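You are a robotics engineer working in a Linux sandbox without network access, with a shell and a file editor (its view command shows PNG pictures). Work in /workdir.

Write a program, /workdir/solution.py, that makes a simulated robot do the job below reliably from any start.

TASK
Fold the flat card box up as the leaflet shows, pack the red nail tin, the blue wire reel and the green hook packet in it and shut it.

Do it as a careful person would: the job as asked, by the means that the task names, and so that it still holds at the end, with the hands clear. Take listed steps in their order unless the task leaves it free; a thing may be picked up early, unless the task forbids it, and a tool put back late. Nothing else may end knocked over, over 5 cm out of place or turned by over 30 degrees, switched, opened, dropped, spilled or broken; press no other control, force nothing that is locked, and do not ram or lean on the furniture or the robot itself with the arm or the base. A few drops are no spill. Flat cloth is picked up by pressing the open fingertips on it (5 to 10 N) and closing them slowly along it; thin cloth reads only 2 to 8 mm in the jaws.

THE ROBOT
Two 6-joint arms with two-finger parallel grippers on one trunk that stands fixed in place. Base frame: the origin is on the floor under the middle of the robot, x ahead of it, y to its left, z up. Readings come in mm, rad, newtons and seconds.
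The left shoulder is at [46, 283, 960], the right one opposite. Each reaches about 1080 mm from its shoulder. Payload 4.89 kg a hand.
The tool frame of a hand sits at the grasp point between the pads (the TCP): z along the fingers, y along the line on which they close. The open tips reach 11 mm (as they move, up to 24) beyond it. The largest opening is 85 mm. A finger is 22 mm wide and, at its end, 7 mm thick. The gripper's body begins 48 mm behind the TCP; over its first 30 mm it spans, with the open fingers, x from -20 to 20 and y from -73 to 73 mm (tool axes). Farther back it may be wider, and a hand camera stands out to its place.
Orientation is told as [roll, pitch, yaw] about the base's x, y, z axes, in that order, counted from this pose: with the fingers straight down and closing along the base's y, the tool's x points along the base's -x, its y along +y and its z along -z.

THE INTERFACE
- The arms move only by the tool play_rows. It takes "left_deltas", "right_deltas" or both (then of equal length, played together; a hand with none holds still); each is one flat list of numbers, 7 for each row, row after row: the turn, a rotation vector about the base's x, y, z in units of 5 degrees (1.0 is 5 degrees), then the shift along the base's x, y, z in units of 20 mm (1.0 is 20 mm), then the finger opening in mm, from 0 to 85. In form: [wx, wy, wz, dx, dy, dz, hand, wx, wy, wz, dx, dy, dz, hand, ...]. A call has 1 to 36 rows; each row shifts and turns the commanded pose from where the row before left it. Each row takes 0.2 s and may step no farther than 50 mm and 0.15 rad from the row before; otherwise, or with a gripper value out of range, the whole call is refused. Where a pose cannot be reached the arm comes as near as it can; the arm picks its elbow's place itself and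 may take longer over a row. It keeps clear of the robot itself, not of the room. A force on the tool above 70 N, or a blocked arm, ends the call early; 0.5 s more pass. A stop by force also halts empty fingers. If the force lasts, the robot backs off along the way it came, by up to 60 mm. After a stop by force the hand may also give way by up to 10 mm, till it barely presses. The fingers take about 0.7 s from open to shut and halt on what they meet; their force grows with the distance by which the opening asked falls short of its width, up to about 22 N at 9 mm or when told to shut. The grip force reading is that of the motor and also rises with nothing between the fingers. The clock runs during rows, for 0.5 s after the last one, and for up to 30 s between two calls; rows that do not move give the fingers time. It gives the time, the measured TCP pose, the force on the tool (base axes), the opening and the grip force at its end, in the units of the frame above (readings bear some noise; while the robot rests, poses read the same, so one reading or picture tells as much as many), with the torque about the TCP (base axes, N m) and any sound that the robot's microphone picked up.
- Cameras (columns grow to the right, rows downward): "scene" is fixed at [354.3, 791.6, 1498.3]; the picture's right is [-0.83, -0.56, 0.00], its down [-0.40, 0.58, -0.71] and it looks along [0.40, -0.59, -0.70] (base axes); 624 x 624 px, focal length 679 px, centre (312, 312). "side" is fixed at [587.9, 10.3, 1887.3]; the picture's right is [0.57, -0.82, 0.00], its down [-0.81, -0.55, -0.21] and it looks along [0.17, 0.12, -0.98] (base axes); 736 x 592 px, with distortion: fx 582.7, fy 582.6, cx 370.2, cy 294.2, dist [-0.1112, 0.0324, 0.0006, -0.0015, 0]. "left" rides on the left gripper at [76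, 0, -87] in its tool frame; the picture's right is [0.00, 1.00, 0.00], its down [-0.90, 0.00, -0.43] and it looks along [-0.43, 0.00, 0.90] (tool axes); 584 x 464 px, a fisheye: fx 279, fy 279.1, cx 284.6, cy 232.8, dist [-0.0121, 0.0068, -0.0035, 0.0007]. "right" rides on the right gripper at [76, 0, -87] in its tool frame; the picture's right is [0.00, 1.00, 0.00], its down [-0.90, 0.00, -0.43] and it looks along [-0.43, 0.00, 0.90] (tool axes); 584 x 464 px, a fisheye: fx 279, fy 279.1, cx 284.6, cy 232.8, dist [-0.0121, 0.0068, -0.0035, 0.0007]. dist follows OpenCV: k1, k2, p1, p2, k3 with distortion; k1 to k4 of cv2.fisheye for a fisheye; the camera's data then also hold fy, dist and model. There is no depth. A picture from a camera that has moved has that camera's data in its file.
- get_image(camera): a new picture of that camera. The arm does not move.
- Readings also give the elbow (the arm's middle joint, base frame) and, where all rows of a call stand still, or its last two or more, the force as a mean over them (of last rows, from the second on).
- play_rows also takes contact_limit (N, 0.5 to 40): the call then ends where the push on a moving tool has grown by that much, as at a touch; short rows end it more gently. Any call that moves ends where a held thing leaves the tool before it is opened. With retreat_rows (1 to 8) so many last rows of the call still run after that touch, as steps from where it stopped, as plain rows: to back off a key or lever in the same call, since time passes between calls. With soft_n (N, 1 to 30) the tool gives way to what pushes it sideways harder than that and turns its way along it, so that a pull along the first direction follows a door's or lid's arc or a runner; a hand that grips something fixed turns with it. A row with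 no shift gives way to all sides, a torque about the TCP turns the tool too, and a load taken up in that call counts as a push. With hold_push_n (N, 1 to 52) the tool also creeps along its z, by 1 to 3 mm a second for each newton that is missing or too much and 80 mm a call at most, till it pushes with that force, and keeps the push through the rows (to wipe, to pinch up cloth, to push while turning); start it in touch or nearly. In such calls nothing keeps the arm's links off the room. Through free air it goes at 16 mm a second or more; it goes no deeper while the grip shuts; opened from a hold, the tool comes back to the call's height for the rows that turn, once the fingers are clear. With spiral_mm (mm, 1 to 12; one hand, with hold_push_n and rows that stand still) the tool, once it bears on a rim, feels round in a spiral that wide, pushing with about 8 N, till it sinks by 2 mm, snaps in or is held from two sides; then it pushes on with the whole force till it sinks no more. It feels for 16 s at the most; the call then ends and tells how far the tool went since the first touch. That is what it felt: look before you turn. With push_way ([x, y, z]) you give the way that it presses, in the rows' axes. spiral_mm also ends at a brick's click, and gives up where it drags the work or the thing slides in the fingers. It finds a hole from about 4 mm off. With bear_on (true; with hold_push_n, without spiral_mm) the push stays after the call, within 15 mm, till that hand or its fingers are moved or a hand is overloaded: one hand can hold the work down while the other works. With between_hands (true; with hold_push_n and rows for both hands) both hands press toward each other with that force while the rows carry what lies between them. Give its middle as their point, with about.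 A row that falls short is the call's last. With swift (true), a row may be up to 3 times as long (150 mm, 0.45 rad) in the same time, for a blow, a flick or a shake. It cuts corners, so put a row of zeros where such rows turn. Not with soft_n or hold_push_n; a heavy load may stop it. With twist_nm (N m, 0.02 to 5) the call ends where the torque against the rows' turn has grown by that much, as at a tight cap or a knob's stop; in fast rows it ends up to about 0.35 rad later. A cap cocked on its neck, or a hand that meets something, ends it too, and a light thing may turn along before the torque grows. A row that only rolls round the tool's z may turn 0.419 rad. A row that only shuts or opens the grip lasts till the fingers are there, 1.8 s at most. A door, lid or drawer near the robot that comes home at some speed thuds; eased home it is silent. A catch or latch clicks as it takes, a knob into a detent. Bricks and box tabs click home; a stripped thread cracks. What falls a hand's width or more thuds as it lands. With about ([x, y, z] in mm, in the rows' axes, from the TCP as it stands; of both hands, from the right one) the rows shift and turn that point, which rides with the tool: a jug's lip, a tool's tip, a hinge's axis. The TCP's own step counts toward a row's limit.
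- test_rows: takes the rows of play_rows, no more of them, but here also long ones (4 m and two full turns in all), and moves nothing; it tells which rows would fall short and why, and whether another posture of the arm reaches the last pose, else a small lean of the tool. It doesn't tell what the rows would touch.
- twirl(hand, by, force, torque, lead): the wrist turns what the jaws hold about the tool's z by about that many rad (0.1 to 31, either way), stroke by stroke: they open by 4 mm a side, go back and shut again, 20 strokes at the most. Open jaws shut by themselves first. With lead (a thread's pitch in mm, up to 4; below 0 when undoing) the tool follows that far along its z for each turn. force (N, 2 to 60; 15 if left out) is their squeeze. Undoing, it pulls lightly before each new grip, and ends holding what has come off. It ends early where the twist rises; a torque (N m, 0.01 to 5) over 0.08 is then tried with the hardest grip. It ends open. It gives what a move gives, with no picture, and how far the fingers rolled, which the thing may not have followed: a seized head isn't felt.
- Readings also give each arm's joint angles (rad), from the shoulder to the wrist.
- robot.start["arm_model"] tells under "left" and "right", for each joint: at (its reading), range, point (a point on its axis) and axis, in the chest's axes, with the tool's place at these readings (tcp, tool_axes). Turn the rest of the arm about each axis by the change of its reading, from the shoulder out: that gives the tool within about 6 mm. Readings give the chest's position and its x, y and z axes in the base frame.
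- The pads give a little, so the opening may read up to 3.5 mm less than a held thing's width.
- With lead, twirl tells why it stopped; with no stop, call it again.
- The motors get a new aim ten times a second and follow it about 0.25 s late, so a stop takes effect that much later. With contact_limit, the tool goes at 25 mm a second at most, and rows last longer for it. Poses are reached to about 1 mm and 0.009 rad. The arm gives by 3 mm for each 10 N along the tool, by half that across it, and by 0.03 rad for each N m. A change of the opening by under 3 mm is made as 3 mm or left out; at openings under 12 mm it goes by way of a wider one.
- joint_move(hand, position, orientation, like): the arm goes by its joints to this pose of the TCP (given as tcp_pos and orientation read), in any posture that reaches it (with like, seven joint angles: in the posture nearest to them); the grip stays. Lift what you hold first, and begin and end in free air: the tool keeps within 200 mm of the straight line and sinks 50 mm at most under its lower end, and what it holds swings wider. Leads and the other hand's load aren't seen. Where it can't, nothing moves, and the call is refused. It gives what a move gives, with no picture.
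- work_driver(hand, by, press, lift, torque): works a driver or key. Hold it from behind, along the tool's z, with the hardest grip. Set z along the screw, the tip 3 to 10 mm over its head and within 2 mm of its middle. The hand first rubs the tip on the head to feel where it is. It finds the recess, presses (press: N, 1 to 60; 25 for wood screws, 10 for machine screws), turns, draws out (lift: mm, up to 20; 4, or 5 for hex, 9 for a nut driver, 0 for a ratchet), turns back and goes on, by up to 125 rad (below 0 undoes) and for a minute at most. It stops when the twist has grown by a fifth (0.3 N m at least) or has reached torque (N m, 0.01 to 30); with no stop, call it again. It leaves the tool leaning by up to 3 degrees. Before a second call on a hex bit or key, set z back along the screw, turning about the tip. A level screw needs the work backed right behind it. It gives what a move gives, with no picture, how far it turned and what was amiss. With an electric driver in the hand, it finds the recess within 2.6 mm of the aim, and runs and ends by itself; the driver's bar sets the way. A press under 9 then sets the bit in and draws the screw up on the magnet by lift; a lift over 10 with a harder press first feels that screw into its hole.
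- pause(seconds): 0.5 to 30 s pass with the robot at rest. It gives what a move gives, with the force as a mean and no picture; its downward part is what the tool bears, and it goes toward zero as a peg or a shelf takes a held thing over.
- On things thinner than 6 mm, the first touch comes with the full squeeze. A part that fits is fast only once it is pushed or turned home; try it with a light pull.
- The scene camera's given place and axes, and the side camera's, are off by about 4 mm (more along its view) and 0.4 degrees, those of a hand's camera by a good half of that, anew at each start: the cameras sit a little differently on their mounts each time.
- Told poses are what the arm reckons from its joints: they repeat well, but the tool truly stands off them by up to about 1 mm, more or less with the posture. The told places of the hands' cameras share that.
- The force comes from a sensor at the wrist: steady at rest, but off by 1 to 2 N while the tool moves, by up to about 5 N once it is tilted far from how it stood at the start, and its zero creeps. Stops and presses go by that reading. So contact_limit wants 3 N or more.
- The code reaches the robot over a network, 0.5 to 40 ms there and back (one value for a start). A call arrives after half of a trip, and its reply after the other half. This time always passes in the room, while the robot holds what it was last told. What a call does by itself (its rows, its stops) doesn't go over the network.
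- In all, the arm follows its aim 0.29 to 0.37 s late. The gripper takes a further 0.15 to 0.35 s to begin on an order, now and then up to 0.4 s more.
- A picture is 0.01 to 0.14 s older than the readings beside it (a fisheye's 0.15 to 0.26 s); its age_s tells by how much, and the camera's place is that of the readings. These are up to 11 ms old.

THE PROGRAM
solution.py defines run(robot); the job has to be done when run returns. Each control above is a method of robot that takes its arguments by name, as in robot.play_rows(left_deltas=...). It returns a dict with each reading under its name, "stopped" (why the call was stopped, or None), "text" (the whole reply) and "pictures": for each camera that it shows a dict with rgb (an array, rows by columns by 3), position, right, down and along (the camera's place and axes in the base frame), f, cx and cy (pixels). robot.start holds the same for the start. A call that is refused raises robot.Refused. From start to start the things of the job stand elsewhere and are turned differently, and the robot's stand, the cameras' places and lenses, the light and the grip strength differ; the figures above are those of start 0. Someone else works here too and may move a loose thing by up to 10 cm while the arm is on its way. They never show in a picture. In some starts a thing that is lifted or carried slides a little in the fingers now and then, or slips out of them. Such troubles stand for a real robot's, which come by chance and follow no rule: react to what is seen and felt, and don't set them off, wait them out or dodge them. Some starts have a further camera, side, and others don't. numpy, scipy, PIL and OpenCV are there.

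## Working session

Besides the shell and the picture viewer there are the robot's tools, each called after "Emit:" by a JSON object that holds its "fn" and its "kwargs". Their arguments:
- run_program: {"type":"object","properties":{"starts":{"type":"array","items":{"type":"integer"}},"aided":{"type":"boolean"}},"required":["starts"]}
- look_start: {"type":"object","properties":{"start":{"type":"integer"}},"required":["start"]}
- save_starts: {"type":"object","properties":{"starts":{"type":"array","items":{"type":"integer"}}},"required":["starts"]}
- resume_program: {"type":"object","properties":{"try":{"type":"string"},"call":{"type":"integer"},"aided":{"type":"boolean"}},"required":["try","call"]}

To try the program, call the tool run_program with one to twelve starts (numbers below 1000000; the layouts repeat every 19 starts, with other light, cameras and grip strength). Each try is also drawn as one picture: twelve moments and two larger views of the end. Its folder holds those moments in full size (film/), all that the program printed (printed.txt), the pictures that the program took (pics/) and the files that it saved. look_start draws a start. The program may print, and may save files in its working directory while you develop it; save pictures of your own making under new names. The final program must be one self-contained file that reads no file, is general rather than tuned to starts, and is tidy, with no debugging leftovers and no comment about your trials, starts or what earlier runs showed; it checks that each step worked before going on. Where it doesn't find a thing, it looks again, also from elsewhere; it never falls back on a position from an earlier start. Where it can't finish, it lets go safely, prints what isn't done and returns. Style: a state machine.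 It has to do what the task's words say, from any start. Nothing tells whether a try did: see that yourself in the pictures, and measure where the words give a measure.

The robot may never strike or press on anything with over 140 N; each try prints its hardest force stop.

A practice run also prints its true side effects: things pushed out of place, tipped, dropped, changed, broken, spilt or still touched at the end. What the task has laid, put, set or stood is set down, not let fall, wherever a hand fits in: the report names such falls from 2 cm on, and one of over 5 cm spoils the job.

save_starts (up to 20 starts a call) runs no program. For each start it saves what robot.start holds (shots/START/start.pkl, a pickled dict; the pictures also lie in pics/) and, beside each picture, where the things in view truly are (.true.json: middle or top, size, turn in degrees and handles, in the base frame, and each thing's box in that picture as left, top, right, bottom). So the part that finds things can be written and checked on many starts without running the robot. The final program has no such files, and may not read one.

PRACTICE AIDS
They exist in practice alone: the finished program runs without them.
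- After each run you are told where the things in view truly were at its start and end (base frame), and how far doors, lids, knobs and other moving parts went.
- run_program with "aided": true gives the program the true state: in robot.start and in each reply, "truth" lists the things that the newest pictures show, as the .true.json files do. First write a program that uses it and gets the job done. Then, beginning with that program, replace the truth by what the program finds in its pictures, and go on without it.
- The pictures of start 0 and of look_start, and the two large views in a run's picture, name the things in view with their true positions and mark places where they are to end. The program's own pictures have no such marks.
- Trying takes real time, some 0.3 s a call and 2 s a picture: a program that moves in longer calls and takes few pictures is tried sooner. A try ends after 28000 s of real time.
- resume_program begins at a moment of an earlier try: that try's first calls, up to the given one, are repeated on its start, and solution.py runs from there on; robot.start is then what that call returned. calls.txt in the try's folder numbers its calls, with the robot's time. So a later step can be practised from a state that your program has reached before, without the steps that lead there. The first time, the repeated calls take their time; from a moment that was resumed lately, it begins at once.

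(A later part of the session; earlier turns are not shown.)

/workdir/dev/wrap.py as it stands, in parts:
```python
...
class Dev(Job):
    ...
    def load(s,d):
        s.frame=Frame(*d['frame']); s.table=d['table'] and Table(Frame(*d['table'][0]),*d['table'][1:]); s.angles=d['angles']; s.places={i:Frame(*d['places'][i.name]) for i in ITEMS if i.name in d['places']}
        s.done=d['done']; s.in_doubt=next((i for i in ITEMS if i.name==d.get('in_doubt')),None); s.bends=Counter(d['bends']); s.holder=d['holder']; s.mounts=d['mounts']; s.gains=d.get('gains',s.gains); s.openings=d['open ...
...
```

Emit:
{"fn": "run_program", "kwargs": {"starts": [106,107,108,109,110,111]}}

```text
start 106: the program ran to its end; ended at 760 s after 311 calls; force stops 0; side effects: none; picture: runs/053_start106/film.png
truly, at the start (base frame, mm): flat card box middle [797.0, -47.0, 741.0], turned 11.0 degrees; red nail tin middle [848.0, -274.0, 751.0], turned 121.0 degrees; flat card box inside top [797.0, -45.0, 743.0], turned 11.0 degrees; blue wire reel middle [946.0, -378.0, 751.0], turned -1.0 degrees; green hook packet middle [811.0, 514.0, 751.0], turned -60.0 degrees; flat card box left lid wing middle [636.0, 160.0, 741.0], turned to 0.0 degrees (shut 90.0, open 0.0); flat card box lid flap middle [731.0, 286.0, 741.0], turned to 0.0 degrees (shut 90.0, open 0.0); flat card box lid middle [752.0, 180.0, 741.0], turned to 0.0 degrees (shut 90.0, open 0.0); flat card box left back ear middle [649.0, 43.0, 741.0], turned to 0.0 degrees (shut 90.0, open 0.0); flat card box left front ear middle [695.0, -187.0, 741.0], turned to -0.0 degrees (shut 90.0, open 0.0); flat card box back wall middle [774.0, 69.0, 741.0], turned to -0.0 degrees (shut 90.0, open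 0.0); flat card box right lid wing middle [867.0, 206.0, 741.0], turned to 0.0 degrees (shut 90.0, open 0.0); flat card box left side middle [671.0, -72.0, 741.0], turned to 0.0 degrees (shut 90.0, open 0.0); flat card box inner wall middle [832.0, -221.0, 741.0], turned to -0.0 degrees (shut 90.0, open 0.0); flat card box right back ear middle [900.0, 94.0, 741.0], turned to 0.0 degrees (shut 90.0, open 0.0); flat card box wall top middle [826.0, -192.0, 741.0], turned to -0.0 degrees (shut 90.0, open 0.0)
truly, at the end (base frame, mm): flat card box middle [774.0, -31.0, 741.0], turned 0.0 degrees; red nail tin middle [719.0, -40.0, 754.0], turned 122.0 degrees; flat card box inside top [774.0, -30.0, 743.0], turned 0.0 degrees; blue wire reel middle [828.0, -41.0, 754.0], turned -2.0 degrees; green hook packet middle [771.0, 15.0, 754.0], turned 0.0 degrees; flat card box wall top middle [774.0, -120.0, 795.0], turned to 87.5 degrees (shut 90.0, open 0.0); flat card box left front ear middle [701.0, -119.0, 768.0], turned to 89.6 degrees (shut 90.0, open 0.0); flat card box front wall middle [774.0, -123.0, 768.0], turned to 89.5 degrees (shut 90.0, open 0.0); flat card box inner wall middle [774.0, -116.0, 769.0], turned to 91.8 degrees (shut 90.0, open 0.0); flat card box lid flap middle [774.0, -112.0, 772.0], turned to 87.3 degrees (shut 90.0, open 0.0); flat card box right front ear middle [846.0, -120.0, 768.0], turned to 89.6 degrees (shut 90.0, open 0.0); flat card box left back ear middle [702.0, 57.0, 768.0], turned to 89.5 degrees (shut 90.0, open 0.0); flat card box back wall middle [775.0, 61.0, 768.0], turned to 87.6 degrees (shut 90.0, open 0.0); flat card box lid middle [774.0, -24.0, 794.0], turned to 92.4 degrees (shut 90.0, open 0.0); flat card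 box right back ear middle [847.0, 57.0, 768.0], turned to 89.5 degrees (shut 90.0, open 0.0); flat card box left lid wing middle [679.0, -27.0, 774.0], turned to 95.8 degrees (shut 90.0, open 0.0)
truly, parts that move: flat card box left lid wing turns from 90 (shut) to 0 (open) degrees: 0 at the start, 0 to 160.9 on the way, 95.8 at the end; flat card box lid flap turns from 90 (shut) to 0 (open) degrees: 0 at the start, 0 to 124.5 on the way, 87.3 at the end; flat card box lid turns from 90 (shut) to 0 (open) degrees: 0 at the start, -0.8 to 92.4 on the way, 92.4 at the end; flat card box left back ear turns from 90 (shut) to 0 (open) degrees: 0 at the start, -42.5 to 155.8 on the way, 89.5 at the end; flat card box left front ear turns from 90 (shut) to 0 (open) degrees: -0 at the start, -42.5 to 155.1 on the way, 89.6 at the end; flat card box back wall turns from 90 (shut) to 0 (open) degrees: -0 at the start, -0.1 to 90.5 on the way, 87.6 at the end; flat card box right lid wing turns from 90 (shut) to 0 (open) degrees: 0 at the start, 0 to 161.8 on the way, 96.2 at the end; flat card box left side turns from 90 (shut) to 0 (open) degrees: 0 at the start, 0 to 150.2 on the way, 90 at the end
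The box is folded, packed and shut.

start 107: the program ran to its end; ended at 769 s after 312 calls; force stops 0; side effects: none; picture: runs/053_start107/film.png
truly, at the start (base frame, mm): flat card box middle [792.0, -144.0, 741.0], turned 4.0 degrees; red nail tin middle [805.0, -433.0, 751.0], turned -160.0 degrees; flat card box inside top [792.0, -142.0, 743.0], turned 4.0 degrees; blue wire reel middle [933.0, -388.0, 751.0], turned 141.0 degrees; green hook packet middle [853.0, 337.0, 751.0], turned -179.0 degrees; flat card box left lid wing middle [657.0, 82.0, 741.0], turned to 0.0 degrees (shut 90.0, open 0.0); flat card box left front ear middle [673.0, -271.0, 741.0], turned to -0.0 degrees (shut 90.0, open 0.0); flat card box lid middle [775.0, 87.0, 741.0], turned to 0.0 degrees (shut 90.0, open 0.0); flat card box lid flap middle [767.0, 195.0, 741.0], turned to 0.0 degrees (shut 90.0, open 0.0); flat card box left back ear middle [656.0, -36.0, 741.0], turned to 0.0 degrees (shut 90.0, open 0.0); flat card box inner wall middle [805.0, -321.0, 741.0], turned to -0.0 degrees (shut 90.0, open 0.0); flat card box wall top middle [803.0, -292.0, 741.0], turned to -0.0 degrees (shut 90.0, open 0.0); flat card box back wall middle [783.0, -26.0, 741.0], turned to -0.0 degrees (shut 90.0, open 0.0); flat card box front wall middle [801.0, -262.0, 741.0], turned to -0.0 degrees (shut 90.0, open 0.0); flat card box right lid wing middle [892.0, 99.0, 741.0], turned to 0.0 degrees (shut 90.0, open 0.0); flat card box left side middle [664.0, -153.0, 741.0], turned to 0.0 degrees (shut 90.0, open 0.0)
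truly, at the end (base frame, mm): flat card box middle [776.0, -41.0, 741.0], turned 0.0 degrees; red nail tin middle [722.0, -51.0, 754.0], turned -160.0 degrees; flat card box inside top [776.0, -39.0, 743.0], turned 0.0 degrees; blue wire reel middle [830.0, -50.0, 754.0], turned 141.0 degrees; green hook packet middle [770.0, 6.0, 754.0], turned -180.0 degrees; flat card box wall top middle [776.0, -130.0, 795.0], turned to 87.3 degrees (shut 90.0, open 0.0); flat card box left front ear middle [703.0, -130.0, 768.0], turned to 89.6 degrees (shut 90.0, open 0.0); flat card box front wall middle [776.0, -133.0, 768.0], turned to 89.5 degrees (shut 90.0, open 0.0); flat card box inner wall middle [776.0, -126.0, 769.0], turned to 92.0 degrees (shut 90.0, open 0.0); flat card box lid flap middle [776.0, -121.0, 772.0], turned to 87.2 degrees (shut 90.0, open 0.0); flat card box right front ear middle [848.0, -129.0, 768.0], turned to 89.6 degrees (shut 90.0, open 0.0); flat card box back wall middle [775.0, 52.0, 768.0], turned to 87.6 degrees (shut 90.0, open 0.0); flat card box left back ear middle [703.0, 47.0, 768.0], turned to 89.5 degrees (shut 90.0, open 0.0); flat card box lid middle [776.0, -34.0, 794.0], turned to 92.5 degrees (shut 90.0, open 0.0); flat card box left lid wing middle [680.0, -38.0, 774.0], turned to 95.1 degrees (shut 90.0, open 0.0); flat card box left side middle [674.0, -41.0, 768.0], turned to 89.9 degrees (shut 90.0, open 0.0)
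truly, parts that move: flat card box left lid wing turns from 90 (shut) to 0 (open) degrees: 0 at the start, 0 to 159.6 on the way, 95.1 at the end; flat card box left front ear turns from 90 (shut) to 0 (open) degrees: -0 at the start, -43.2 to 154.9 on the way, 89.6 at the end; flat card box lid turns from 90 (shut) to 0 (open) degrees: 0 at the start, -0.7 to 92.5 on the way, 92.5 at the end; flat card box lid flap turns from 90 (shut) to 0 (open) degrees: 0 at the start, 0 to 124.4 on the way, 87.2 at the end; flat card box left back ear turns from 90 (shut) to 0 (open) degrees: 0 at the start, -43.1 to 155.7 on the way, 89.5 at the end; flat card box inner wall turns from 90 (shut) to 0 (open) degrees: -0 at the start, -0 to 108.4 on the way, 92 at the end; flat card box wall top turns from 90 (shut) to 0 (open) degrees: -0 at the start, -0 to 97.7 on the way, 87.3 at the end; flat card box back wall turns from 90 (shut) to 0 (open) degrees: -0 at the start, -0.1 to 90.5 on the way, 87.6 at the end
The box is folded, packed and shut.

start 108: the program ran to its end; ended at 819 s after 325 calls; force stops 0; side effects: none; picture: runs/053_start108/film.png
truly, at the start (base frame, mm): flat card box middle [793.0, 47.0, 741.0], turned 11.0 degrees; red nail tin middle [684.0, -283.0, 751.0], turned -90.0 degrees; flat card box inside top [793.0, 48.0, 743.0], turned 11.0 degrees; blue wire reel middle [968.0, -238.0, 751.0], turned 157.0 degrees; green hook packet middle [698.0, 498.0, 751.0], turned -120.0 degrees; flat card box lid flap middle [728.0, 380.0, 741.0], turned to 0.0 degrees (shut 90.0, open 0.0); flat card box lid middle [749.0, 274.0, 741.0], turned to 0.0 degrees (shut 90.0, open 0.0); flat card box left lid wing middle [632.0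, 254.0, 741.0], turned to 0.0 degrees (shut 90.0, open 0.0); flat card box inner wall middle [827.0, -127.0, 741.0], turned to -0.0 degrees (shut 90.0, open 0.0); flat card box left front ear middle [690.0, -93.0, 741.0], turned to -0.0 degrees (shut 90.0, open 0.0); flat card box right lid wing middle [864.0, 300.0, 741.0], turned to 0.0 degrees (shut 90.0, open 0.0); flat card box wall top middle [822.0, -99.0, 741.0], turned to -0.0 degrees (shut 90.0, open 0.0); flat card box back wall middle [770.0, 163.0, 741.0], turned to -0.0 degrees (shut 90.0, open 0.0); flat card box left back ear middle [645.0, 137.0, 741.0], turned to 0.0 degrees (shut 90.0, open 0.0); flat card box front wall middle [816.0, -69.0, 741.0], turned to -0.0 degrees (shut 90.0, open 0.0); flat card box right back ear middle [896.0, 187.0, 741.0], turned to 0.0 degrees (shut 90.0, open 0.0)
truly, at the end (base frame, mm): flat card box middle [723.0, -22.0, 741.0], turned 0.0 degrees; red nail tin middle [670.0, -34.0, 754.0], turned -90.0 degrees; flat card box inside top [723.0, -20.0, 743.0], turned 0.0 degrees; blue wire reel middle [771.0, -34.0, 754.0], turned 157.0 degrees; green hook packet middle [717.0, 21.0, 754.0], turned -180.0 degrees; flat card box wall top middle [723.0, -111.0, 795.0], turned to 87.5 degrees (shut 90.0, open 0.0); flat card box front wall middle [723.0, -114.0, 768.0], turned to 89.5 degrees (shut 90.0, open 0.0); flat card box inner wall middle [723.0, -107.0, 769.0], turned to 91.7 degrees (shut 90.0, open 0.0); flat card box lid flap middle [723.0, -102.0, 772.0], turned to 87.2 degrees (shut 90.0, open 0.0); flat card box left front ear middle [651.0, -111.0, 768.0], turned to 89.6 degrees (shut 90.0, open 0.0); flat card box right front ear middle [796.0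, -111.0, 768.0], turned to 89.6 degrees (shut 90.0, open 0.0); flat card box back wall middle [723.0, 71.0, 768.0], turned to 87.7 degrees (shut 90.0, open 0.0); flat card box left back ear middle [651.0, 66.0, 768.0], turned to 89.5 degrees (shut 90.0, open 0.0); flat card box right back ear middle [796.0, 66.0, 768.0], turned to 89.5 degrees (shut 90.0, open 0.0); flat card box lid middle [723.0, -15.0, 794.0], turned to 92.5 degrees (shut 90.0, open 0.0); flat card box left lid wing middle [628.0, -19.0, 774.0], turned to 95.3 degrees (shut 90.0, open 0.0)
truly, parts that move: flat card box lid flap turns from 90 (shut) to 0 (open) degrees: 0 at the start, 0 to 125.3 on the way, 87.2 at the end; flat card box lid turns from 90 (shut) to 0 (open) degrees: 0 at the start, -0.7 to 92.5 on the way, 92.5 at the end; flat card box left lid wing turns from 90 (shut) to 0 (open) degrees: 0 at the start, 0 to 159.8 on the way, 95.3 at the end; flat card box inner wall turns from 90 (shut) to 0 (open) degrees: -0 at the start, -0 to 109.6 on the way, 91.7 at the end; flat card box left front ear turns from 90 (shut) to 0 (open) degrees: -0 at the start, -27.9 to 154.9 on the way, 89.6 at the end; flat card box right lid wing turns from 90 (shut) to 0 (open) degrees: 0 at the start, 0 to 165.7 on the way, 98.8 at the end; flat card box wall top turns from 90 (shut) to 0 (open) degrees: -0 at the start, -0 to 97.7 on the way, 87.5 at the end; flat card box back wall turns from 90 (shut) to 0 (open) degrees: -0 at the start, -0.2 to 90.5 on the way, 87.7 at the end
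The box is folded, packed and shut.

start 109: the program ran to its end; ended at 787 s after 312 calls; force stops 0; side effects: none; picture: runs/053_start109/film.png
truly, at the start (base frame, mm): flat card box middle [811.0, 25.0, 741.0], turned -11.0 degrees; red nail tin middle [802.0, -264.0, 751.0], turned -95.0 degrees; flat card box inside top [811.0, 26.0, 743.0], turned -11.0 degrees; blue wire reel middle [789.0, -406.0, 751.0], turned 130.0 degrees; green hook packet middle [822.0, 540.0, 751.0], turned 33.0 degrees; flat card box left back ear middle [707.0, 164.0, 741.0], turned to 0.0 degrees (shut 90.0, open 0.0); flat card box left side middle [685.0, 48.0, 741.0], turned to 0.0 degrees (shut 90.0, open 0.0); flat card box left lid wing middle [738.0, 277.0, 741.0], turned to 0.0 degrees (shut 90.0, open 0.0); flat card box left front ear middle [663.0, -67.0, 741.0], turned to -0.0 degrees (shut 90.0, open 0.0); flat card box back wall middle [833.0, 141.0, 741.0], turned to -0.0 degrees (shut 90.0, open 0.0); flat card box inner wall middle [778.0, -150.0, 741.0], turned to -0.0 degrees (shut 90.0, open 0.0); flat card box wall top middle [784.0, -121.0, 741.0], turned to -0.0 degrees (shut 90.0, open 0.0); flat card box lid middle [854.0, 252.0, 741.0], turned to 0.0 degrees (shut 90.0, open 0.0); flat card box front wall middle [789.0, -92.0, 741.0], turned to -0.0 degrees (shut 90.0, open 0.0); flat card box lid flap middle [873.0, 359.0, 741.0], turned to 0.0 degrees (shut 90.0, open 0.0)
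truly, at the end (base frame, mm): flat card box middle [773.0, -22.0, 741.0], turned 0.0 degrees; red nail tin middle [717.0, -31.0, 754.0], turned -94.0 degrees; flat card box inside top [773.0, -20.0, 743.0], turned 0.0 degrees; blue wire reel middle [827.0, -32.0, 754.0], turned 130.0 degrees; green hook packet middle [770.0, 22.0, 754.0], turned 1.0 degrees; flat card box wall top middle [773.0, -111.0, 795.0], turned to 87.6 degrees (shut 90.0, open 0.0); flat card box left front ear middle [701.0, -110.0, 768.0], turned to 89.6 degrees (shut 90.0, open 0.0); flat card box front wall middle [773.0, -114.0, 768.0], turned to 89.5 degrees (shut 90.0, open 0.0); flat card box inner wall middle [773.0, -107.0, 769.0], turned to 91.6 degrees (shut 90.0, open 0.0); flat card box lid flap middle [773.0, -102.0, 772.0], turned to 87.3 degrees (shut 90.0, open 0.0); flat card box right front ear middle [845.0, -111.0, 768.0], turned to 89.6 degrees (shut 90.0, open 0.0); flat card box back wall middle [773.0, 71.0, 768.0], turned to 87.6 degrees (shut 90.0, open 0.0); flat card box left back ear middle [701.0, 66.0, 768.0], turned to 89.5 degrees (shut 90.0, open 0.0); flat card box right back ear middle [845.0, 66.0, 768.0], turned to 89.5 degrees (shut 90.0, open 0.0); flat card box lid middle [773.0, -15.0, 794.0], turned to 92.4 degrees (shut 90.0, open 0.0); flat card box left lid wing middle [678.0, -18.0, 774.0], turned to 95.6 degrees (shut 90.0, open 0.0)
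truly, parts that move: flat card box left back ear turns from 90 (shut) to 0 (open) degrees: 0 at the start, -37.9 to 156.5 on the way, 89.5 at the end; flat card box left side turns from 90 (shut) to 0 (open) degrees: 0 at the start, 0 to 149.1 on the way, 89.9 at the end; flat card box left lid wing turns from 90 (shut) to 0 (open) degrees: 0 at the start, 0 to 160.7 on the way, 95.6 at the end; flat card box left front ear turns from 90 (shut) to 0 (open) degrees: -0 at the start, -38 to 155.3 on the way, 89.6 at the end; flat card box back wall turns from 90 (shut) to 0 (open) degrees: -0 at the start, -0.1 to 90.5 on the way, 87.6 at the end; flat card box inner wall turns from 90 (shut) to 0 (open) degrees: -0 at the start, -0 to 109.5 on the way, 91.6 at the end; flat card box wall top turns from 90 (shut) to 0 (open) degrees: -0 at the start, -0 to 97.9 on the way, 87.6 at the end; flat card box lid turns from 90 (shut) to 0 (open) degrees: 0 at the start, -0.7 to 92.4 on the way, 92.4 at the end
The box is folded, packed and shut.

start 110: the program ran to its end; ended at 783 s after 324 calls; force stops 0; side effects: none; picture: runs/053_start110/film.png
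truly, at the start (base frame, mm): flat card box middle [764.0, -124.0, 741.0], turned 11.0 degrees; red nail tin middle [753.0, -421.0, 751.0], turned -53.0 degrees; flat card box inside top [763.0, -123.0, 743.0], turned 11.0 degrees; blue wire reel middle [880.0, -483.0, 751.0], turned -69.0 degrees; green hook packet middle [716.0, 378.0, 751.0], turned 141.0 degrees; flat card box left front ear middle [661.0, -265.0, 741.0], turned to -0.0 degrees (shut 90.0, open 0.0); flat card box left lid wing middle [602.0, 83.0, 741.0], turned to 0.0 degrees (shut 90.0, open 0.0); flat card box left side middle [638.0, -150.0, 741.0], turned to 0.0 degrees (shut 90.0, open 0.0); flat card box left back ear middle [615.0, -34.0, 741.0], turned to 0.0 degrees (shut 90.0, open 0.0); flat card box lid middle [718.0, 103.0, 741.0], turned to 0.0 degrees (shut 90.0, open 0.0); flat card box lid flap middle [697.0, 209.0, 741.0], turned to 0.0 degrees (shut 90.0, open 0.0); flat card box inner wall middle [799.0, -298.0, 741.0], turned to -0.0 degrees (shut 90.0, open 0.0); flat card box wall top middle [793.0, -269.0, 741.0], turned to -0.0 degrees (shut 90.0, open 0.0); flat card box front wall middle [787.0, -240.0, 741.0], turned to -0.0 degrees (shut 90.0, open 0.0); flat card box back wall middle [740.0, -8.0, 741.0], turned to -0.0 degrees (shut 90.0, open 0.0); flat card box right lid wing middle [833.0, 129.0, 741.0], turned to 0.0 degrees (shut 90.0, open 0.0)
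truly, at the end (base frame, mm): flat card box middle [723.0, -33.0, 741.0], turned 0.0 degrees; red nail tin middle [669.0, -44.0, 754.0], turned -53.0 degrees; flat card box inside top [723.0, -31.0, 743.0], turned 0.0 degrees; blue wire reel middle [775.0, -43.0, 754.0], turned -68.0 degrees; green hook packet middle [719.0, 12.0, 754.0], turned 179.0 degrees; flat card box wall top middle [723.0, -122.0, 795.0], turned to 87.4 degrees (shut 90.0, open 0.0); flat card box front wall middle [723.0, -125.0, 768.0], turned to 89.5 degrees (shut 90.0, open 0.0); flat card box inner wall middle [723.0, -118.0, 769.0], turned to 91.8 degrees (shut 90.0, open 0.0); flat card box lid flap middle [723.0, -113.0, 772.0], turned to 87.3 degrees (shut 90.0, open 0.0); flat card box left front ear middle [651.0, -121.0, 768.0], turned to 89.6 degrees (shut 90.0, open 0.0); flat card box right front ear middle [795.0, -121.0, 768.0], turned to 89.6 degrees (shut 90.0, open 0.0); flat card box back wall middle [723.0, 60.0, 768.0], turned to 87.6 degrees (shut 90.0, open 0.0); flat card box left back ear middle [651.0, 56.0, 768.0], turned to 89.5 degrees (shut 90.0, open 0.0); flat card box right back ear middle [796.0, 55.0, 768.0], turned to 89.5 degrees (shut 90.0, open 0.0); flat card box lid middle [723.0, -26.0, 794.0], turned to 92.4 degrees (shut 90.0, open 0.0); flat card box left lid wing middle [628.0, -29.0, 774.0], turned to 95.9 degrees (shut 90.0, open 0.0)
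truly, parts that move: flat card box left front ear turns from 90 (shut) to 0 (open) degrees: -0 at the start, -34.6 to 154.6 on the way, 89.6 at the end; flat card box left lid wing turns from 90 (shut) to 0 (open) degrees: 0 at the start, 0 to 161.2 on the way, 95.9 at the end; flat card box left side turns from 90 (shut) to 0 (open) degrees: 0 at the start, 0 to 148.3 on the way, 89.8 at the end; flat card box left back ear turns from 90 (shut) to 0 (open) degrees: 0 at the start, -34.6 to 155.7 on the way, 89.5 at the end; flat card box lid turns from 90 (shut) to 0 (open) degrees: 0 at the start, -0.7 to 92.4 on the way, 92.4 at the end; flat card box lid flap turns from 90 (shut) to 0 (open) degrees: 0 at the start, 0 to 123.5 on the way, 87.3 at the end; flat card box inner wall turns from 90 (shut) to 0 (open) degrees: -0 at the start, -0 to 108 on the way, 91.8 at the end; flat card box wall top turns from 90 (shut) to 0 (open) degrees: -0 at the start, -0 to 98 on the way, 87.4 at the end
The box is folded, packed and shut.

start 111: the program ran to its end; ended at 843 s after 337 calls; force stops 0; side effects: none; picture: runs/053_start111/film.png
truly, at the start (base frame, mm): flat card box middle [781.0, 172.0, 741.0], turned 168.0 degrees; red nail tin middle [657.0, -259.0, 751.0], turned -141.0 degrees; flat card box inside top [780.0, 171.0, 743.0], turned 168.0 degrees; blue wire reel middle [754.0, -274.0, 751.0], turned 160.0 degrees; green hook packet middle [774.0, 571.0, 751.0], turned 90.0 degrees; flat card box right front ear middle [681.0, 315.0, 741.0], turned to -0.0 degrees (shut 90.0, open 0.0); flat card box right lid wing middle [615.0, -31.0, 741.0], turned to 0.0 degrees (shut 90.0, open 0.0); flat card box inner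 wall middle [819.0, 346.0, 741.0], turned to -0.0 degrees (shut 90.0, open 0.0); flat card box wall top middle [813.0, 317.0, 741.0], turned to -0.0 degrees (shut 90.0, open 0.0); flat card box front wall middle [806.0, 288.0, 741.0], turned to -0.0 degrees (shut 90.0, open 0.0); flat card box lid flap middle [708.0, -159.0, 741.0], turned to 0.0 degrees (shut 90.0, open 0.0); flat card box right side middle [656.0, 200.0, 741.0], turned to 0.0 degrees (shut 90.0, open 0.0); flat card box lid middle [731.0, -53.0, 741.0], turned to 0.0 degrees (shut 90.0, open 0.0); flat card box right back ear middle [630.0, 85.0, 741.0], turned to 0.0 degrees (shut 90.0, open 0.0); flat card box left front ear middle [931.0, 260.0, 741.0], turned to -0.0 degrees (shut 90.0, open 0.0); flat card box back wall middle [755.0, 57.0, 741.0], turned to -0.0 degrees (shut 90.0, open 0.0)
truly, at the end (base frame, mm): flat card box middle [722.0, 114.0, 741.0], turned 180.0 degrees; red nail tin middle [666.0, 125.0, 754.0], turned -139.0 degrees; flat card box inside top [722.0, 112.0, 743.0], turned 180.0 degrees; blue wire reel middle [773.0, 126.0, 754.0], turned 160.0 degrees; green hook packet middle [721.0, 67.0, 754.0], turned 0.0 degrees; flat card box wall top middle [722.0, 202.0, 795.0], turned to 87.6 degrees (shut 90.0, open 0.0); flat card box front wall middle [722.0, 205.0, 768.0], turned to 89.5 degrees (shut 90.0, open 0.0); flat card box inner wall middle [722.0, 198.0, 769.0], turned to 91.6 degrees (shut 90.0, open 0.0); flat card box lid flap middle [722.0, 194.0, 772.0], turned to 87.2 degrees (shut 90.0, open 0.0); flat card box right front ear middle [650.0, 202.0, 768.0], turned to 89.6 degrees (shut 90.0, open 0.0); flat card box left front ear middle [794.0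, 202.0, 768.0], turned to 89.6 degrees (shut 90.0, open 0.0); flat card box lid middle [722.0, 106.0, 794.0], turned to 92.5 degrees (shut 90.0, open 0.0); flat card box right lid wing middle [627.0, 110.0, 774.0], turned to 95.6 degrees (shut 90.0, open 0.0); flat card box left lid wing middle [816.0, 110.0, 774.0], turned to 98.2 degrees (shut 90.0, open 0.0); flat card box right side middle [620.0, 114.0, 768.0], turned to 89.9 degrees (shut 90.0, open 0.0); flat card box left side middle [824.0, 114.0, 768.0], turned to 89.8 degrees (shut 90.0, open 0.0)
truly, parts that move: flat card box right front ear turns from 90 (shut) to 0 (open) degrees: -0 at the start, -43.1 to 155.6 on the way, 89.6 at the end; flat card box right lid wing turns from 90 (shut) to 0 (open) degrees: 0 at the start, 0 to 160.3 on the way, 95.6 at the end; flat card box inner wall turns from 90 (shut) to 0 (open) degrees: -0 at the start, -0 to 108.4 on the way, 91.6 at the end; flat card box wall top turns from 90 (shut) to 0 (open) degrees: -0 at the start, -0 to 97.9 on the way, 87.6 at the end; flat card box front wall turns from 90 (shut) to 0 (open) degrees: -0 at the start, -0 to 90.5 on the way, 89.5 at the end; flat card box lid flap turns from 90 (shut) to 0 (open) degrees: 0 at the start, 0 to 124.6 on the way, 87.2 at the end; flat card box right side turns from 90 (shut) to 0 (open) degrees: 0 at the start, 0 to 150.3 on the way, 89.9 at the end; flat card box lid turns from 90 (shut) to 0 (open) degrees: 0 at the start, -0.9 to 92.5 on the way, 92.5 at the end
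Setback at clear: the red nail tin is not between the fingers.
The box is folded, packed and shut.
```

View /workdir/runs/053_start111/film.png

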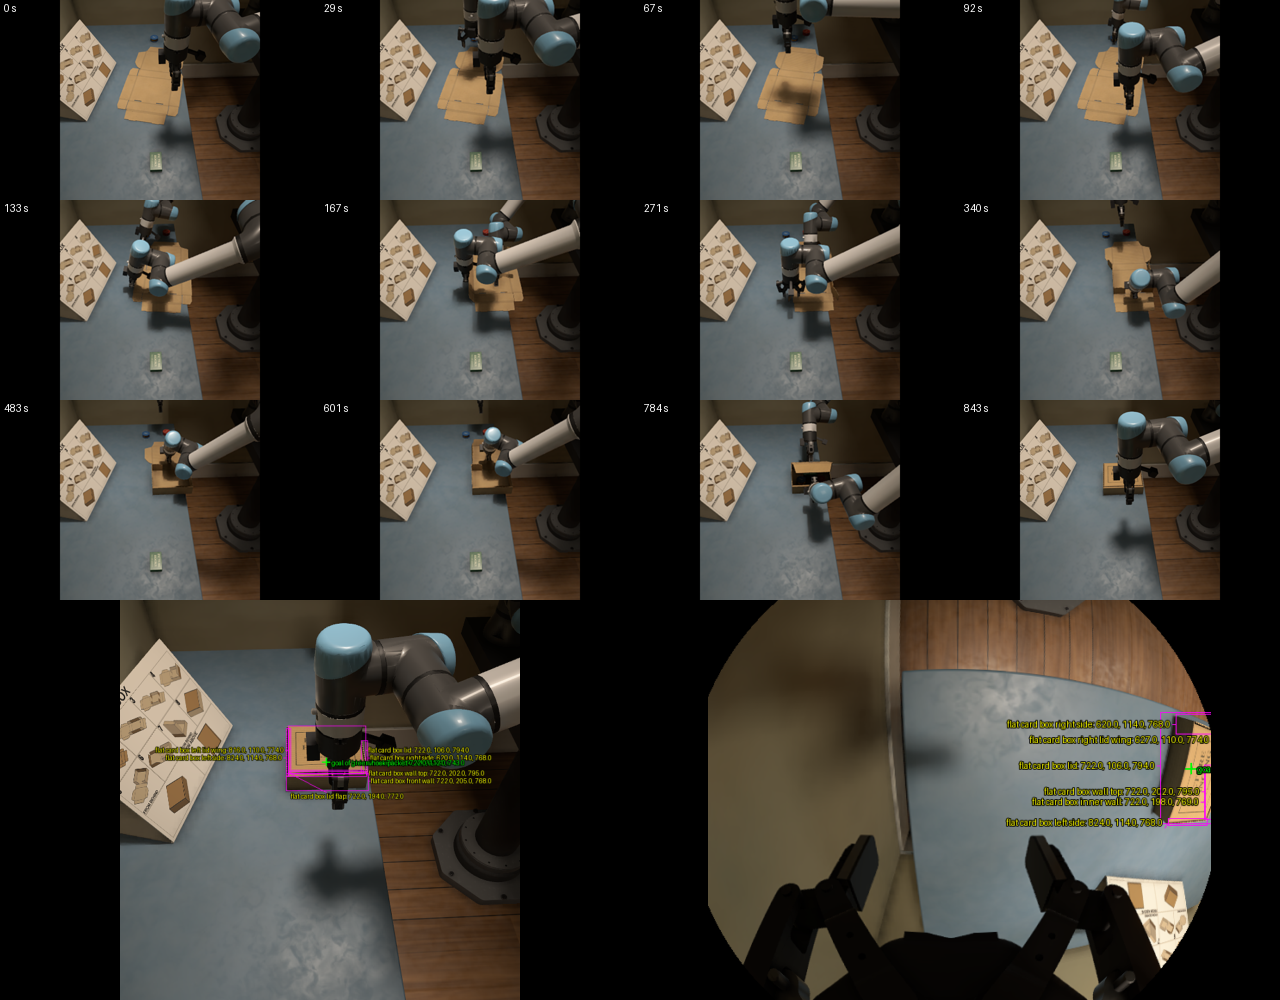

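```bash
cd /workdir && for r in 053_start111 052_start102 052_start105; do echo == $r; cat runs/$r/printed.txt; ls runs/$r; ls runs/$r/pics | head -40 | tr '\n' ' '; echo; head -40 runs/$r/calls.txt | cut -c1-200; done
```

```text
== 053_start111
Setback at clear: the red nail tin is not between the fingers.
The box is folded, packed and shut.
calls.txt
film
film.png
pics
printed.txt
solution.py
000_left.json 000_left.png 000_right.json 000_right.png 000_scene.json 000_scene.png 000_side.json 000_side.png 002_left.json 002_left.png 003_right.json 003_right.png 006_left.json 006_left.png 007_right.json 007_right.png 010_left.json 010_left.png 013_left.json 013_left.png 015_right.json 015_right.png 018_right.json 018_right.png 026_right.json 026_right.png 038_left.json 038_left.png 039_right.json 039_right.png 042_left.json 042_left.png 043_right.json 043_right.png 047_right.json 047_right.png 049_right.json 049_right.png 052_right.json 052_right.png 
1 3.5 s play_rows
2 3.6 s get_image
3 3.7 s get_image
4 6.6 s play_rows
5 6.6 s get_image
6 6.7 s get_image
7 13.5 s play_rows
8 13.5 s get_image
9 19.4 s play_rows
10 19.4 s get_image
11 23.5 s play_rows
12 23.6 s get_image
13 29.5 s play_rows
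14 29.5 s get_image
15 33.2 s play_rows
16 36.3 s play_rows
17 37.4 s play_rows
18 43.7 s play_rows
19 47.2 s play_rows
20 47.2 s get_image
21 49.0 s play_rows
22 50.7 s play_rows
23 53.5 s play_rows
24 55.2 s play_rows
25 56.1 s play_rows
26 59.4 s play_rows
27 61.5 s play_rows
28 63.6 s play_rows
29 63.6 s get_image
30 63.7 s get_image
31 66.6 s play_rows
32 66.6 s get_image
33 66.7 s get_image
34 70.1 s play_rows
35 73.2 s play_rows
36 73.2 s get_image
37 76.2 s play_rows
38 76.2 s get_image
39 80.6 s play_rows
40 80.7 s get_image
== 052_start102
Setback at clear: the green hook packet is not between the fingers.
The box is folded, packed and shut.
calls.txt
film
film.png
pics
printed.txt
solution.py
000_left.json 000_left.png 000_right.json 000_right.png 000_scene.json 000_scene.png 000_side.json 000_side.png 002_left.json 002_left.png 003_right.json 003_right.png 006_left.json 006_left.png 007_right.json 007_right.png 010_left.json 010_left.png 013_left.json 013_left.png 015_right.json 015_right.png 018_right.json 018_right.png 026_left.json 026_left.png 038_left.json 038_left.png 039_right.json 039_right.png 041_left.json 041_left.png 042_right.json 042_right.png 047_left.json 047_left.png 049_left.json 049_left.png 052_left.json 052_left.png 
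1 3.7 s play_rows
2 3.7 s get_image
3 3.8 s get_image
4 6.6 s play_rows
5 6.7 s get_image
6 6.7 s get_image
7 13.6 s play_rows
8 13.6 s get_image
9 19.5 s play_rows
10 19.5 s get_image
11 23.1 s play_rows
12 23.2 s get_image
13 29.0 s play_rows
14 29.0 s get_image
15 32.7 s play_rows
16 35.6 s play_rows
17 36.7 s play_rows
18 45.0 s play_rows
19 47.6 s play_rows
20 47.6 s get_image
21 50.6 s play_rows
22 52.2 s play_rows
23 54.9 s play_rows
24 58.1 s play_rows
25 59.8 s play_rows
26 60.6 s play_rows
27 63.5 s play_rows
28 65.5 s play_rows
29 65.5 s get_image
30 65.5 s get_image
31 68.4 s play_rows
32 68.4 s get_image
33 68.5 s get_image
34 71.7 s play_rows
35 74.5 s play_rows
36 74.6 s get_image
37 77.4 s play_rows
38 77.5 s get_image
39 81.7 s play_rows
40 81.7 s get_image
== 052_start105
Setback at clear: the green hook packet is not between the fingers.
The box is folded, packed and shut.
calls.txt
film
film.png
pics
printed.txt
solution.py
000_left.json 000_left.png 000_right.json 000_right.png 000_scene.json 000_scene.png 000_side.json 000_side.png 002_left.json 002_left.png 003_right.json 003_right.png 006_left.json 006_left.png 007_right.json 007_right.png 010_left.json 010_left.png 013_left.json 013_left.png 015_right.json 015_right.png 018_right.json 018_right.png 026_left.json 026_left.png 038_left.json 038_left.png 039_right.json 039_right.png 042_left.json 042_left.png 043_right.json 043_right.png 047_left.json 047_left.png 049_left.json 049_left.png 052_left.json 052_left.png 
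1 3.8 s play_rows
2 3.8 s get_image
3 3.8 s get_image
4 6.8 s play_rows
5 6.8 s get_image
6 6.9 s get_image
7 13.7 s play_rows
8 13.7 s get_image
9 19.6 s play_rows
10 19.6 s get_image
11 23.4 s play_rows
12 23.4 s get_image
13 29.4 s play_rows
14 29.4 s get_image
15 33.1 s play_rows
16 36.5 s play_rows
17 37.7 s play_rows
18 46.1 s play_rows
19 49.1 s play_rows
20 49.1 s get_image
21 52.7 s play_rows
22 54.5 s play_rows
23 57.0 s play_rows
24 60.3 s play_rows
25 62.0 s play_rows
26 63.0 s play_rows
27 66.3 s play_rows
28 68.4 s play_rows
29 68.4 s get_image
30 68.5 s get_image
31 71.4 s play_rows
32 71.4 s get_image
33 71.5 s get_image
34 74.8 s play_rows
35 77.7 s play_rows
36 77.8 s get_image
37 80.7 s play_rows
38 80.7 s get_image
39 85.1 s play_rows
40 85.1 s get_image
```

```bash
cd /workdir && python3 - <<'E'
from PIL import Image, ImageDraw
import glob, json
rows=[('053_start111','right'),('052_start102','left'),('052_start105','left')]
W,H=438,348
out=Image.new('RGB',(W*3,H*3))
for i,(r,h) in enumerate(rows):
    fs=sorted(glob.glob(f'runs/{r}/pics/0[2-4]*_{h}.png'))
    print(r,[f.split('/')[-1] for f in fs])
    pick=[f for f in fs if f.split('/')[-1][:3] in ('026','047','049')]
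    for j,f in enumerate(pick[:3]):
        im=Image.open(f).convert('RGB').resize((W,H))
        d=json.load(open(f[:-4]+'.json'))
        ImageDraw.Draw(im).text((4,4),r+' '+f.split('/')[-1]+' '+str([round(v) for v in d['position']]),fill=(255,255,0))
        out.paste(im,(j*W,i*H))
out.save('dev/setbacks.png')
E
sed -n 40,60p runs/053_start111/calls.txt; grep -n "not between the fingers" -B45 -A25 solution.py | sed -n 1,140p
```

```text
053_start111 ['026_right.png', '039_right.png', '043_right.png', '047_right.png', '049_right.png']
052_start102 ['026_left.png', '038_left.png', '041_left.png', '047_left.png', '049_left.png']
052_start105 ['026_left.png', '038_left.png', '042_left.png', '047_left.png', '049_left.png']
40 80.7 s get_image
41 86.1 s play_rows
42 86.1 s get_image
43 87.9 s play_rows
44 89.6 s play_rows
45 92.1 s play_rows
46 94.0 s play_rows
47 95.8 s play_rows
48 98.1 s play_rows
49 100.0 s play_rows
50 101.9 s play_rows
51 102.0 s get_image
52 104.9 s play_rows
53 105.0 s get_image
54 105.0 s get_image
55 107.8 s play_rows
56 110.0 s play_rows
57 112.2 s play_rows
58 113.3 s play_rows
59 118.6 s play_rows
60 120.0 s play_rows
1111-        self.go(hand, *[Pose(start, tool)] * 4, *arc(start, 0, 27), push=force * inward)
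1112-        self.go(hand, *arc(self.at(hand).tip, 27, 57), push=(force - 2) * (0.77 * inward - 0.64 * UP))
1113-        top = self.at(hand).tip
1114-        way_out = (top + 3 * UP - 4 * inward, outside + top[2] * UP, outside + 6 * UP)
1115-        self.go(hand, *[Pose(tip, tool) for tip in way_out], step=10)
1116-
1117-    def fold_panel(self, hand, name, rest):
1118-        """Fold a panel up and well past the upright, hold it there, and see where it comes to rest."""
1119-        crease, angle = CREASES[name], self.angles.get(name, 0)
1120-        radius = crease.length - 12.5
1121-        if crease.inward @ U > 0:
1122-            start = crease_pose(crease, -21, crease.length + 7)
1123-            self.hop({hand: start._replace(tip=start.tip - 20 * U)})
1124-            swing = [(-21, crease.length + 7), (-19, radius + 4)] + [(a, radius) for a in range(0, 91, 10)]
1125-        else:
1126-            self.hop({hand: Pose(crease.hinge - crease.inward * (crease.length + 16) + 28 * UP, aim(0, *crease.grasp))})
1127-            if angle < 20:
1128-                self.tries[name] += 1
1129-                self.lift_edge(hand, crease, min(13 + 2 * self.tries[name], 19))
1130-            swing = [(a, radius + extra) for a, extra in ((10, 12), (30, 6.5), (50, 2.5), (70, 0.5), (80, 0), (90, 0))]
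1131-        self.bends[name] += angle > 40
1132-        past = min(crease.past + 7 * self.bends[name], 168)
1133-        swing += [(a, radius) for a in np.linspace(100, past, 7)]
1134-        self.go(hand, *[crease_pose(crease, *point) for point in swing], step=7, settle=2)
1135-        self.wait(crease.seconds)
1136-        self.go(hand, *[crease_pose(crease, a, radius) for a in np.arange(past - 10, 55, -9)], step=7)
1137-        self.check_fold(hand, rest, name)
1138-
1139-    def sides(self):
1140-        name = self.unfolded()[0]
1141-        hand = self.hold(self.back, (-20, -40, CARD) if name == "far side" else (10, 40, CARD), -35, 40, REST_FRONT)
1142-        self.fold_panel(hand, name, REST_FRONT)
1143-        return self.next_state()
1144-
1145-    def ears(self):
1146-        """Take an ear between the fingers and twist it in."""
1147-        name = self.unfolded()[0]
1148-        su, sv = 1 if "far" in name else -1, 1 if "back" in name else -1
1149-        holder, rest = (self.front, REST_BACK) if sv > 0 else (self.back, REST_FRONT)
1150-        hand = self.hold(holder, (0, -55 * sv, CARD), 35 * sv, 20, rest)
1151-        angle = self.angles.get(name, 0)
1152-        first, past = (angle, 164) if angle > 30 else (0, 157)
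1153-        self.hop({hand: ear_pose(su, sv, first, 56, outward=0 if first else 12)}, height=85)
1154-        self.go(hand, ear_pose(su, sv, first, 14), ear_pose(su, sv, first), step=4, settle=4)
1155-        if not 1 < self.width(hand) < 6:
1156:            raise Setback(f"the {name} is not between the fingers")
1157-        self.go(hand, *[ear_pose(su, sv, a) for a in np.linspace(first, past, 24)], settle=1)
1158-        self.wait(5)
1159-        self.go(hand, *[ear_pose(su, sv, a) for a in np.linspace(past, 90, 11)], ear_pose(su, sv, 90, 20), settle=3)
1160-        self.go(hand, ear_pose(su, sv, 90, 20, z=75), step=13)
1161-        self.check_fold(hand, rest, name)
1162-        return self.next_state()
1163-
1164-    def front_wall(self):
1165-        """Raise the front wall, roll it over the ears, and pinch and press its tabs into their slots."""
1166-        hand = self.hold(self.back, (0, 40, CARD), -35, 40, REST_FRONT)
1167-        raised, self.angles["front wall"] = self.angles.get("front wall"), None
1168-        if raised:
1169-            pose = rolling_pose(64)
1170-            self.hop({hand: pose._replace(tip=pose.tip - 65 * V)})
1171-        else:
1172-            self.raise_front_wall(hand)
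1173-        for angles in (range(66 if raised else 0, 103, 6), range(108, 151, 6)):
1174-            self.go(hand, *map(rolling_pose, angles), step=5, settle=3)
1175-        if not self.pinch_front_wall(hand):
1176-            raise Setback("the inner wall has not come down")
1177-        for u in (0, -55, 55):
1178-            self.press_front_wall(hand, u)
1179-            if self.heard.count("click") >= 2:
1180-                break
1181-        self.track(self.look_from({hand: REST_FRONT}))
--
1244-        hand = "left" if place.origin[1] > self.frame.origin[1] + 20 * self.frame.side else "right"
1245-        spins = range(-90, 91, 15) if is_round(item) else [wrap(self.frame.side * (place.yaw - self.frame.yaw), 180)]
1246-
1247-        def merit(grip):
1248-            beyond = np.linalg.norm(self.overreach(hand, item_pose(item, point, grip, 100)))
1249-            return min(self.finger_room(item, point, grip.spin), 15) - beyond - abs(grip.spin) / 30 - grip.lean / 10
1250-
1251-        return max((Grip(hand, spin, lean) for spin in spins for lean in (8, 16, 25)), key=merit)
1252-
1253-    def make_way(self, hand):
1254-        """Take the other hand well out of this one's way."""
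1255-        self.let_go()
1256-        other, y = ("right", -400) if hand == "left" else ("left", 400)
1257-        away = self.overhead(other, 720, y, 200)
1258-        if np.linalg.norm(self.at(other).tip - away.tip) > 20:
1259-            self.hop({other: away})
1260-
1261-    def look_down_on(self, item, aside, spin):
1262-        hand = self.plan_grip(item).hand
1263-        self.make_way(hand)
1264-        return self.look_from({hand: Pose(self.point_of(item) + (0, aside, 100), aim(0, 0, spin), WIDE_OPEN)})[0]
1265-
1266-    def look_at_item(self, item):
1267-        """Find an item from close above, following it if it has been moved."""
1268-        for slant in SLANTS + SLANTS[:1]:
1269-            views = [self.look_down_on(item, *slant)]
1270-            place = spot_item(views, item, self.table, self.frame)
1271-            if place:
1272-                moved = np.linalg.norm(place.origin - self.places[item].origin)
1273-                self.places[item] = outline_item(views, item, place) if moved < 45 else place
1274-                if moved < 45:
1275-                    return
1276-        self.places[item] = self.seek(item)
1277-        raise Setback(f"the {item.name} was not where it had been seen")
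1278-
1279-    def pick(self, item):
1280-        """Grip an item where it stands. Returns the grip."""
1281-        self.look_at_item(item)
1282-        grip, point, opening = self.plan_grip(item), self.point_of(item), item.width + 22
1283-        self.make_way(grip.hand)
1284-        self.go(grip.hand, item_pose(item, point, grip, 70), item_pose(item, point, grip, 25), jaws=opening, step=20)
1285-        if self.feel(grip.hand, item_pose(item, point, grip), step=5, jaws=opening):
1286-            raise Setback(f"the fingers met something on the way down to the {item.name}")
1287-        self.go(grip.hand, item_pose(item, point, grip), jaws=0, settle=5)
1288-        if abs(self.width(grip.hand) - item.width + 1.5) > 5:
1289:            raise Setback(f"the {item.name} is not between the fingers")
1290-        return grip
1291-
1292-    def carry(self, item, grip, goal, spin):
1293-        """Take the item to above the goal, with room under it in case it slides down in the fingers."""
1294-        start, obstacles = self.at(grip.hand).tip, self.obstacles(item)
1295-        count = int(np.linalg.norm((goal - start)[:2]) / 20) + 2
1296-        points, spins = np.linspace(start, goal, count) * (1, 1, 0), np.linspace(grip.spin, spin, count)
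1297-        tops = [obstacles[np.linalg.norm(obstacles[:, :2] - point[:2], axis=1) < 75, 2].max(initial=-12) for point in points]
1298-        self.go(grip.hand, *[item_pose(item, point, grip._replace(spin=spins[k]), 30 + max(tops[max(k - 1, 0):k + 2]))
1299-                             for k, point in enumerate(points)], jaws=0, step=22, settle=1)
1300-        return grip._replace(spin=spin)
1301-
1302-    def lower(self, hand):
1303-        """Lower a carried item till it touches. False if that is on top of something."""
1304-        here = self.at(hand)
1305-        self.feel(hand, here._replace(tip=here.tip * (1, 1, 0)), step=5, jaws=0)
1306-        return self.at(hand).tip[2] < 42
1307-
1308-    def transfer(self, item, goal, into_box=False):
1309-        """Pick the item up and set it down at the goal or, if that is not free, back where it was."""
1310-        self.in_doubt = item
1311-        grip = self.pick(item)
```

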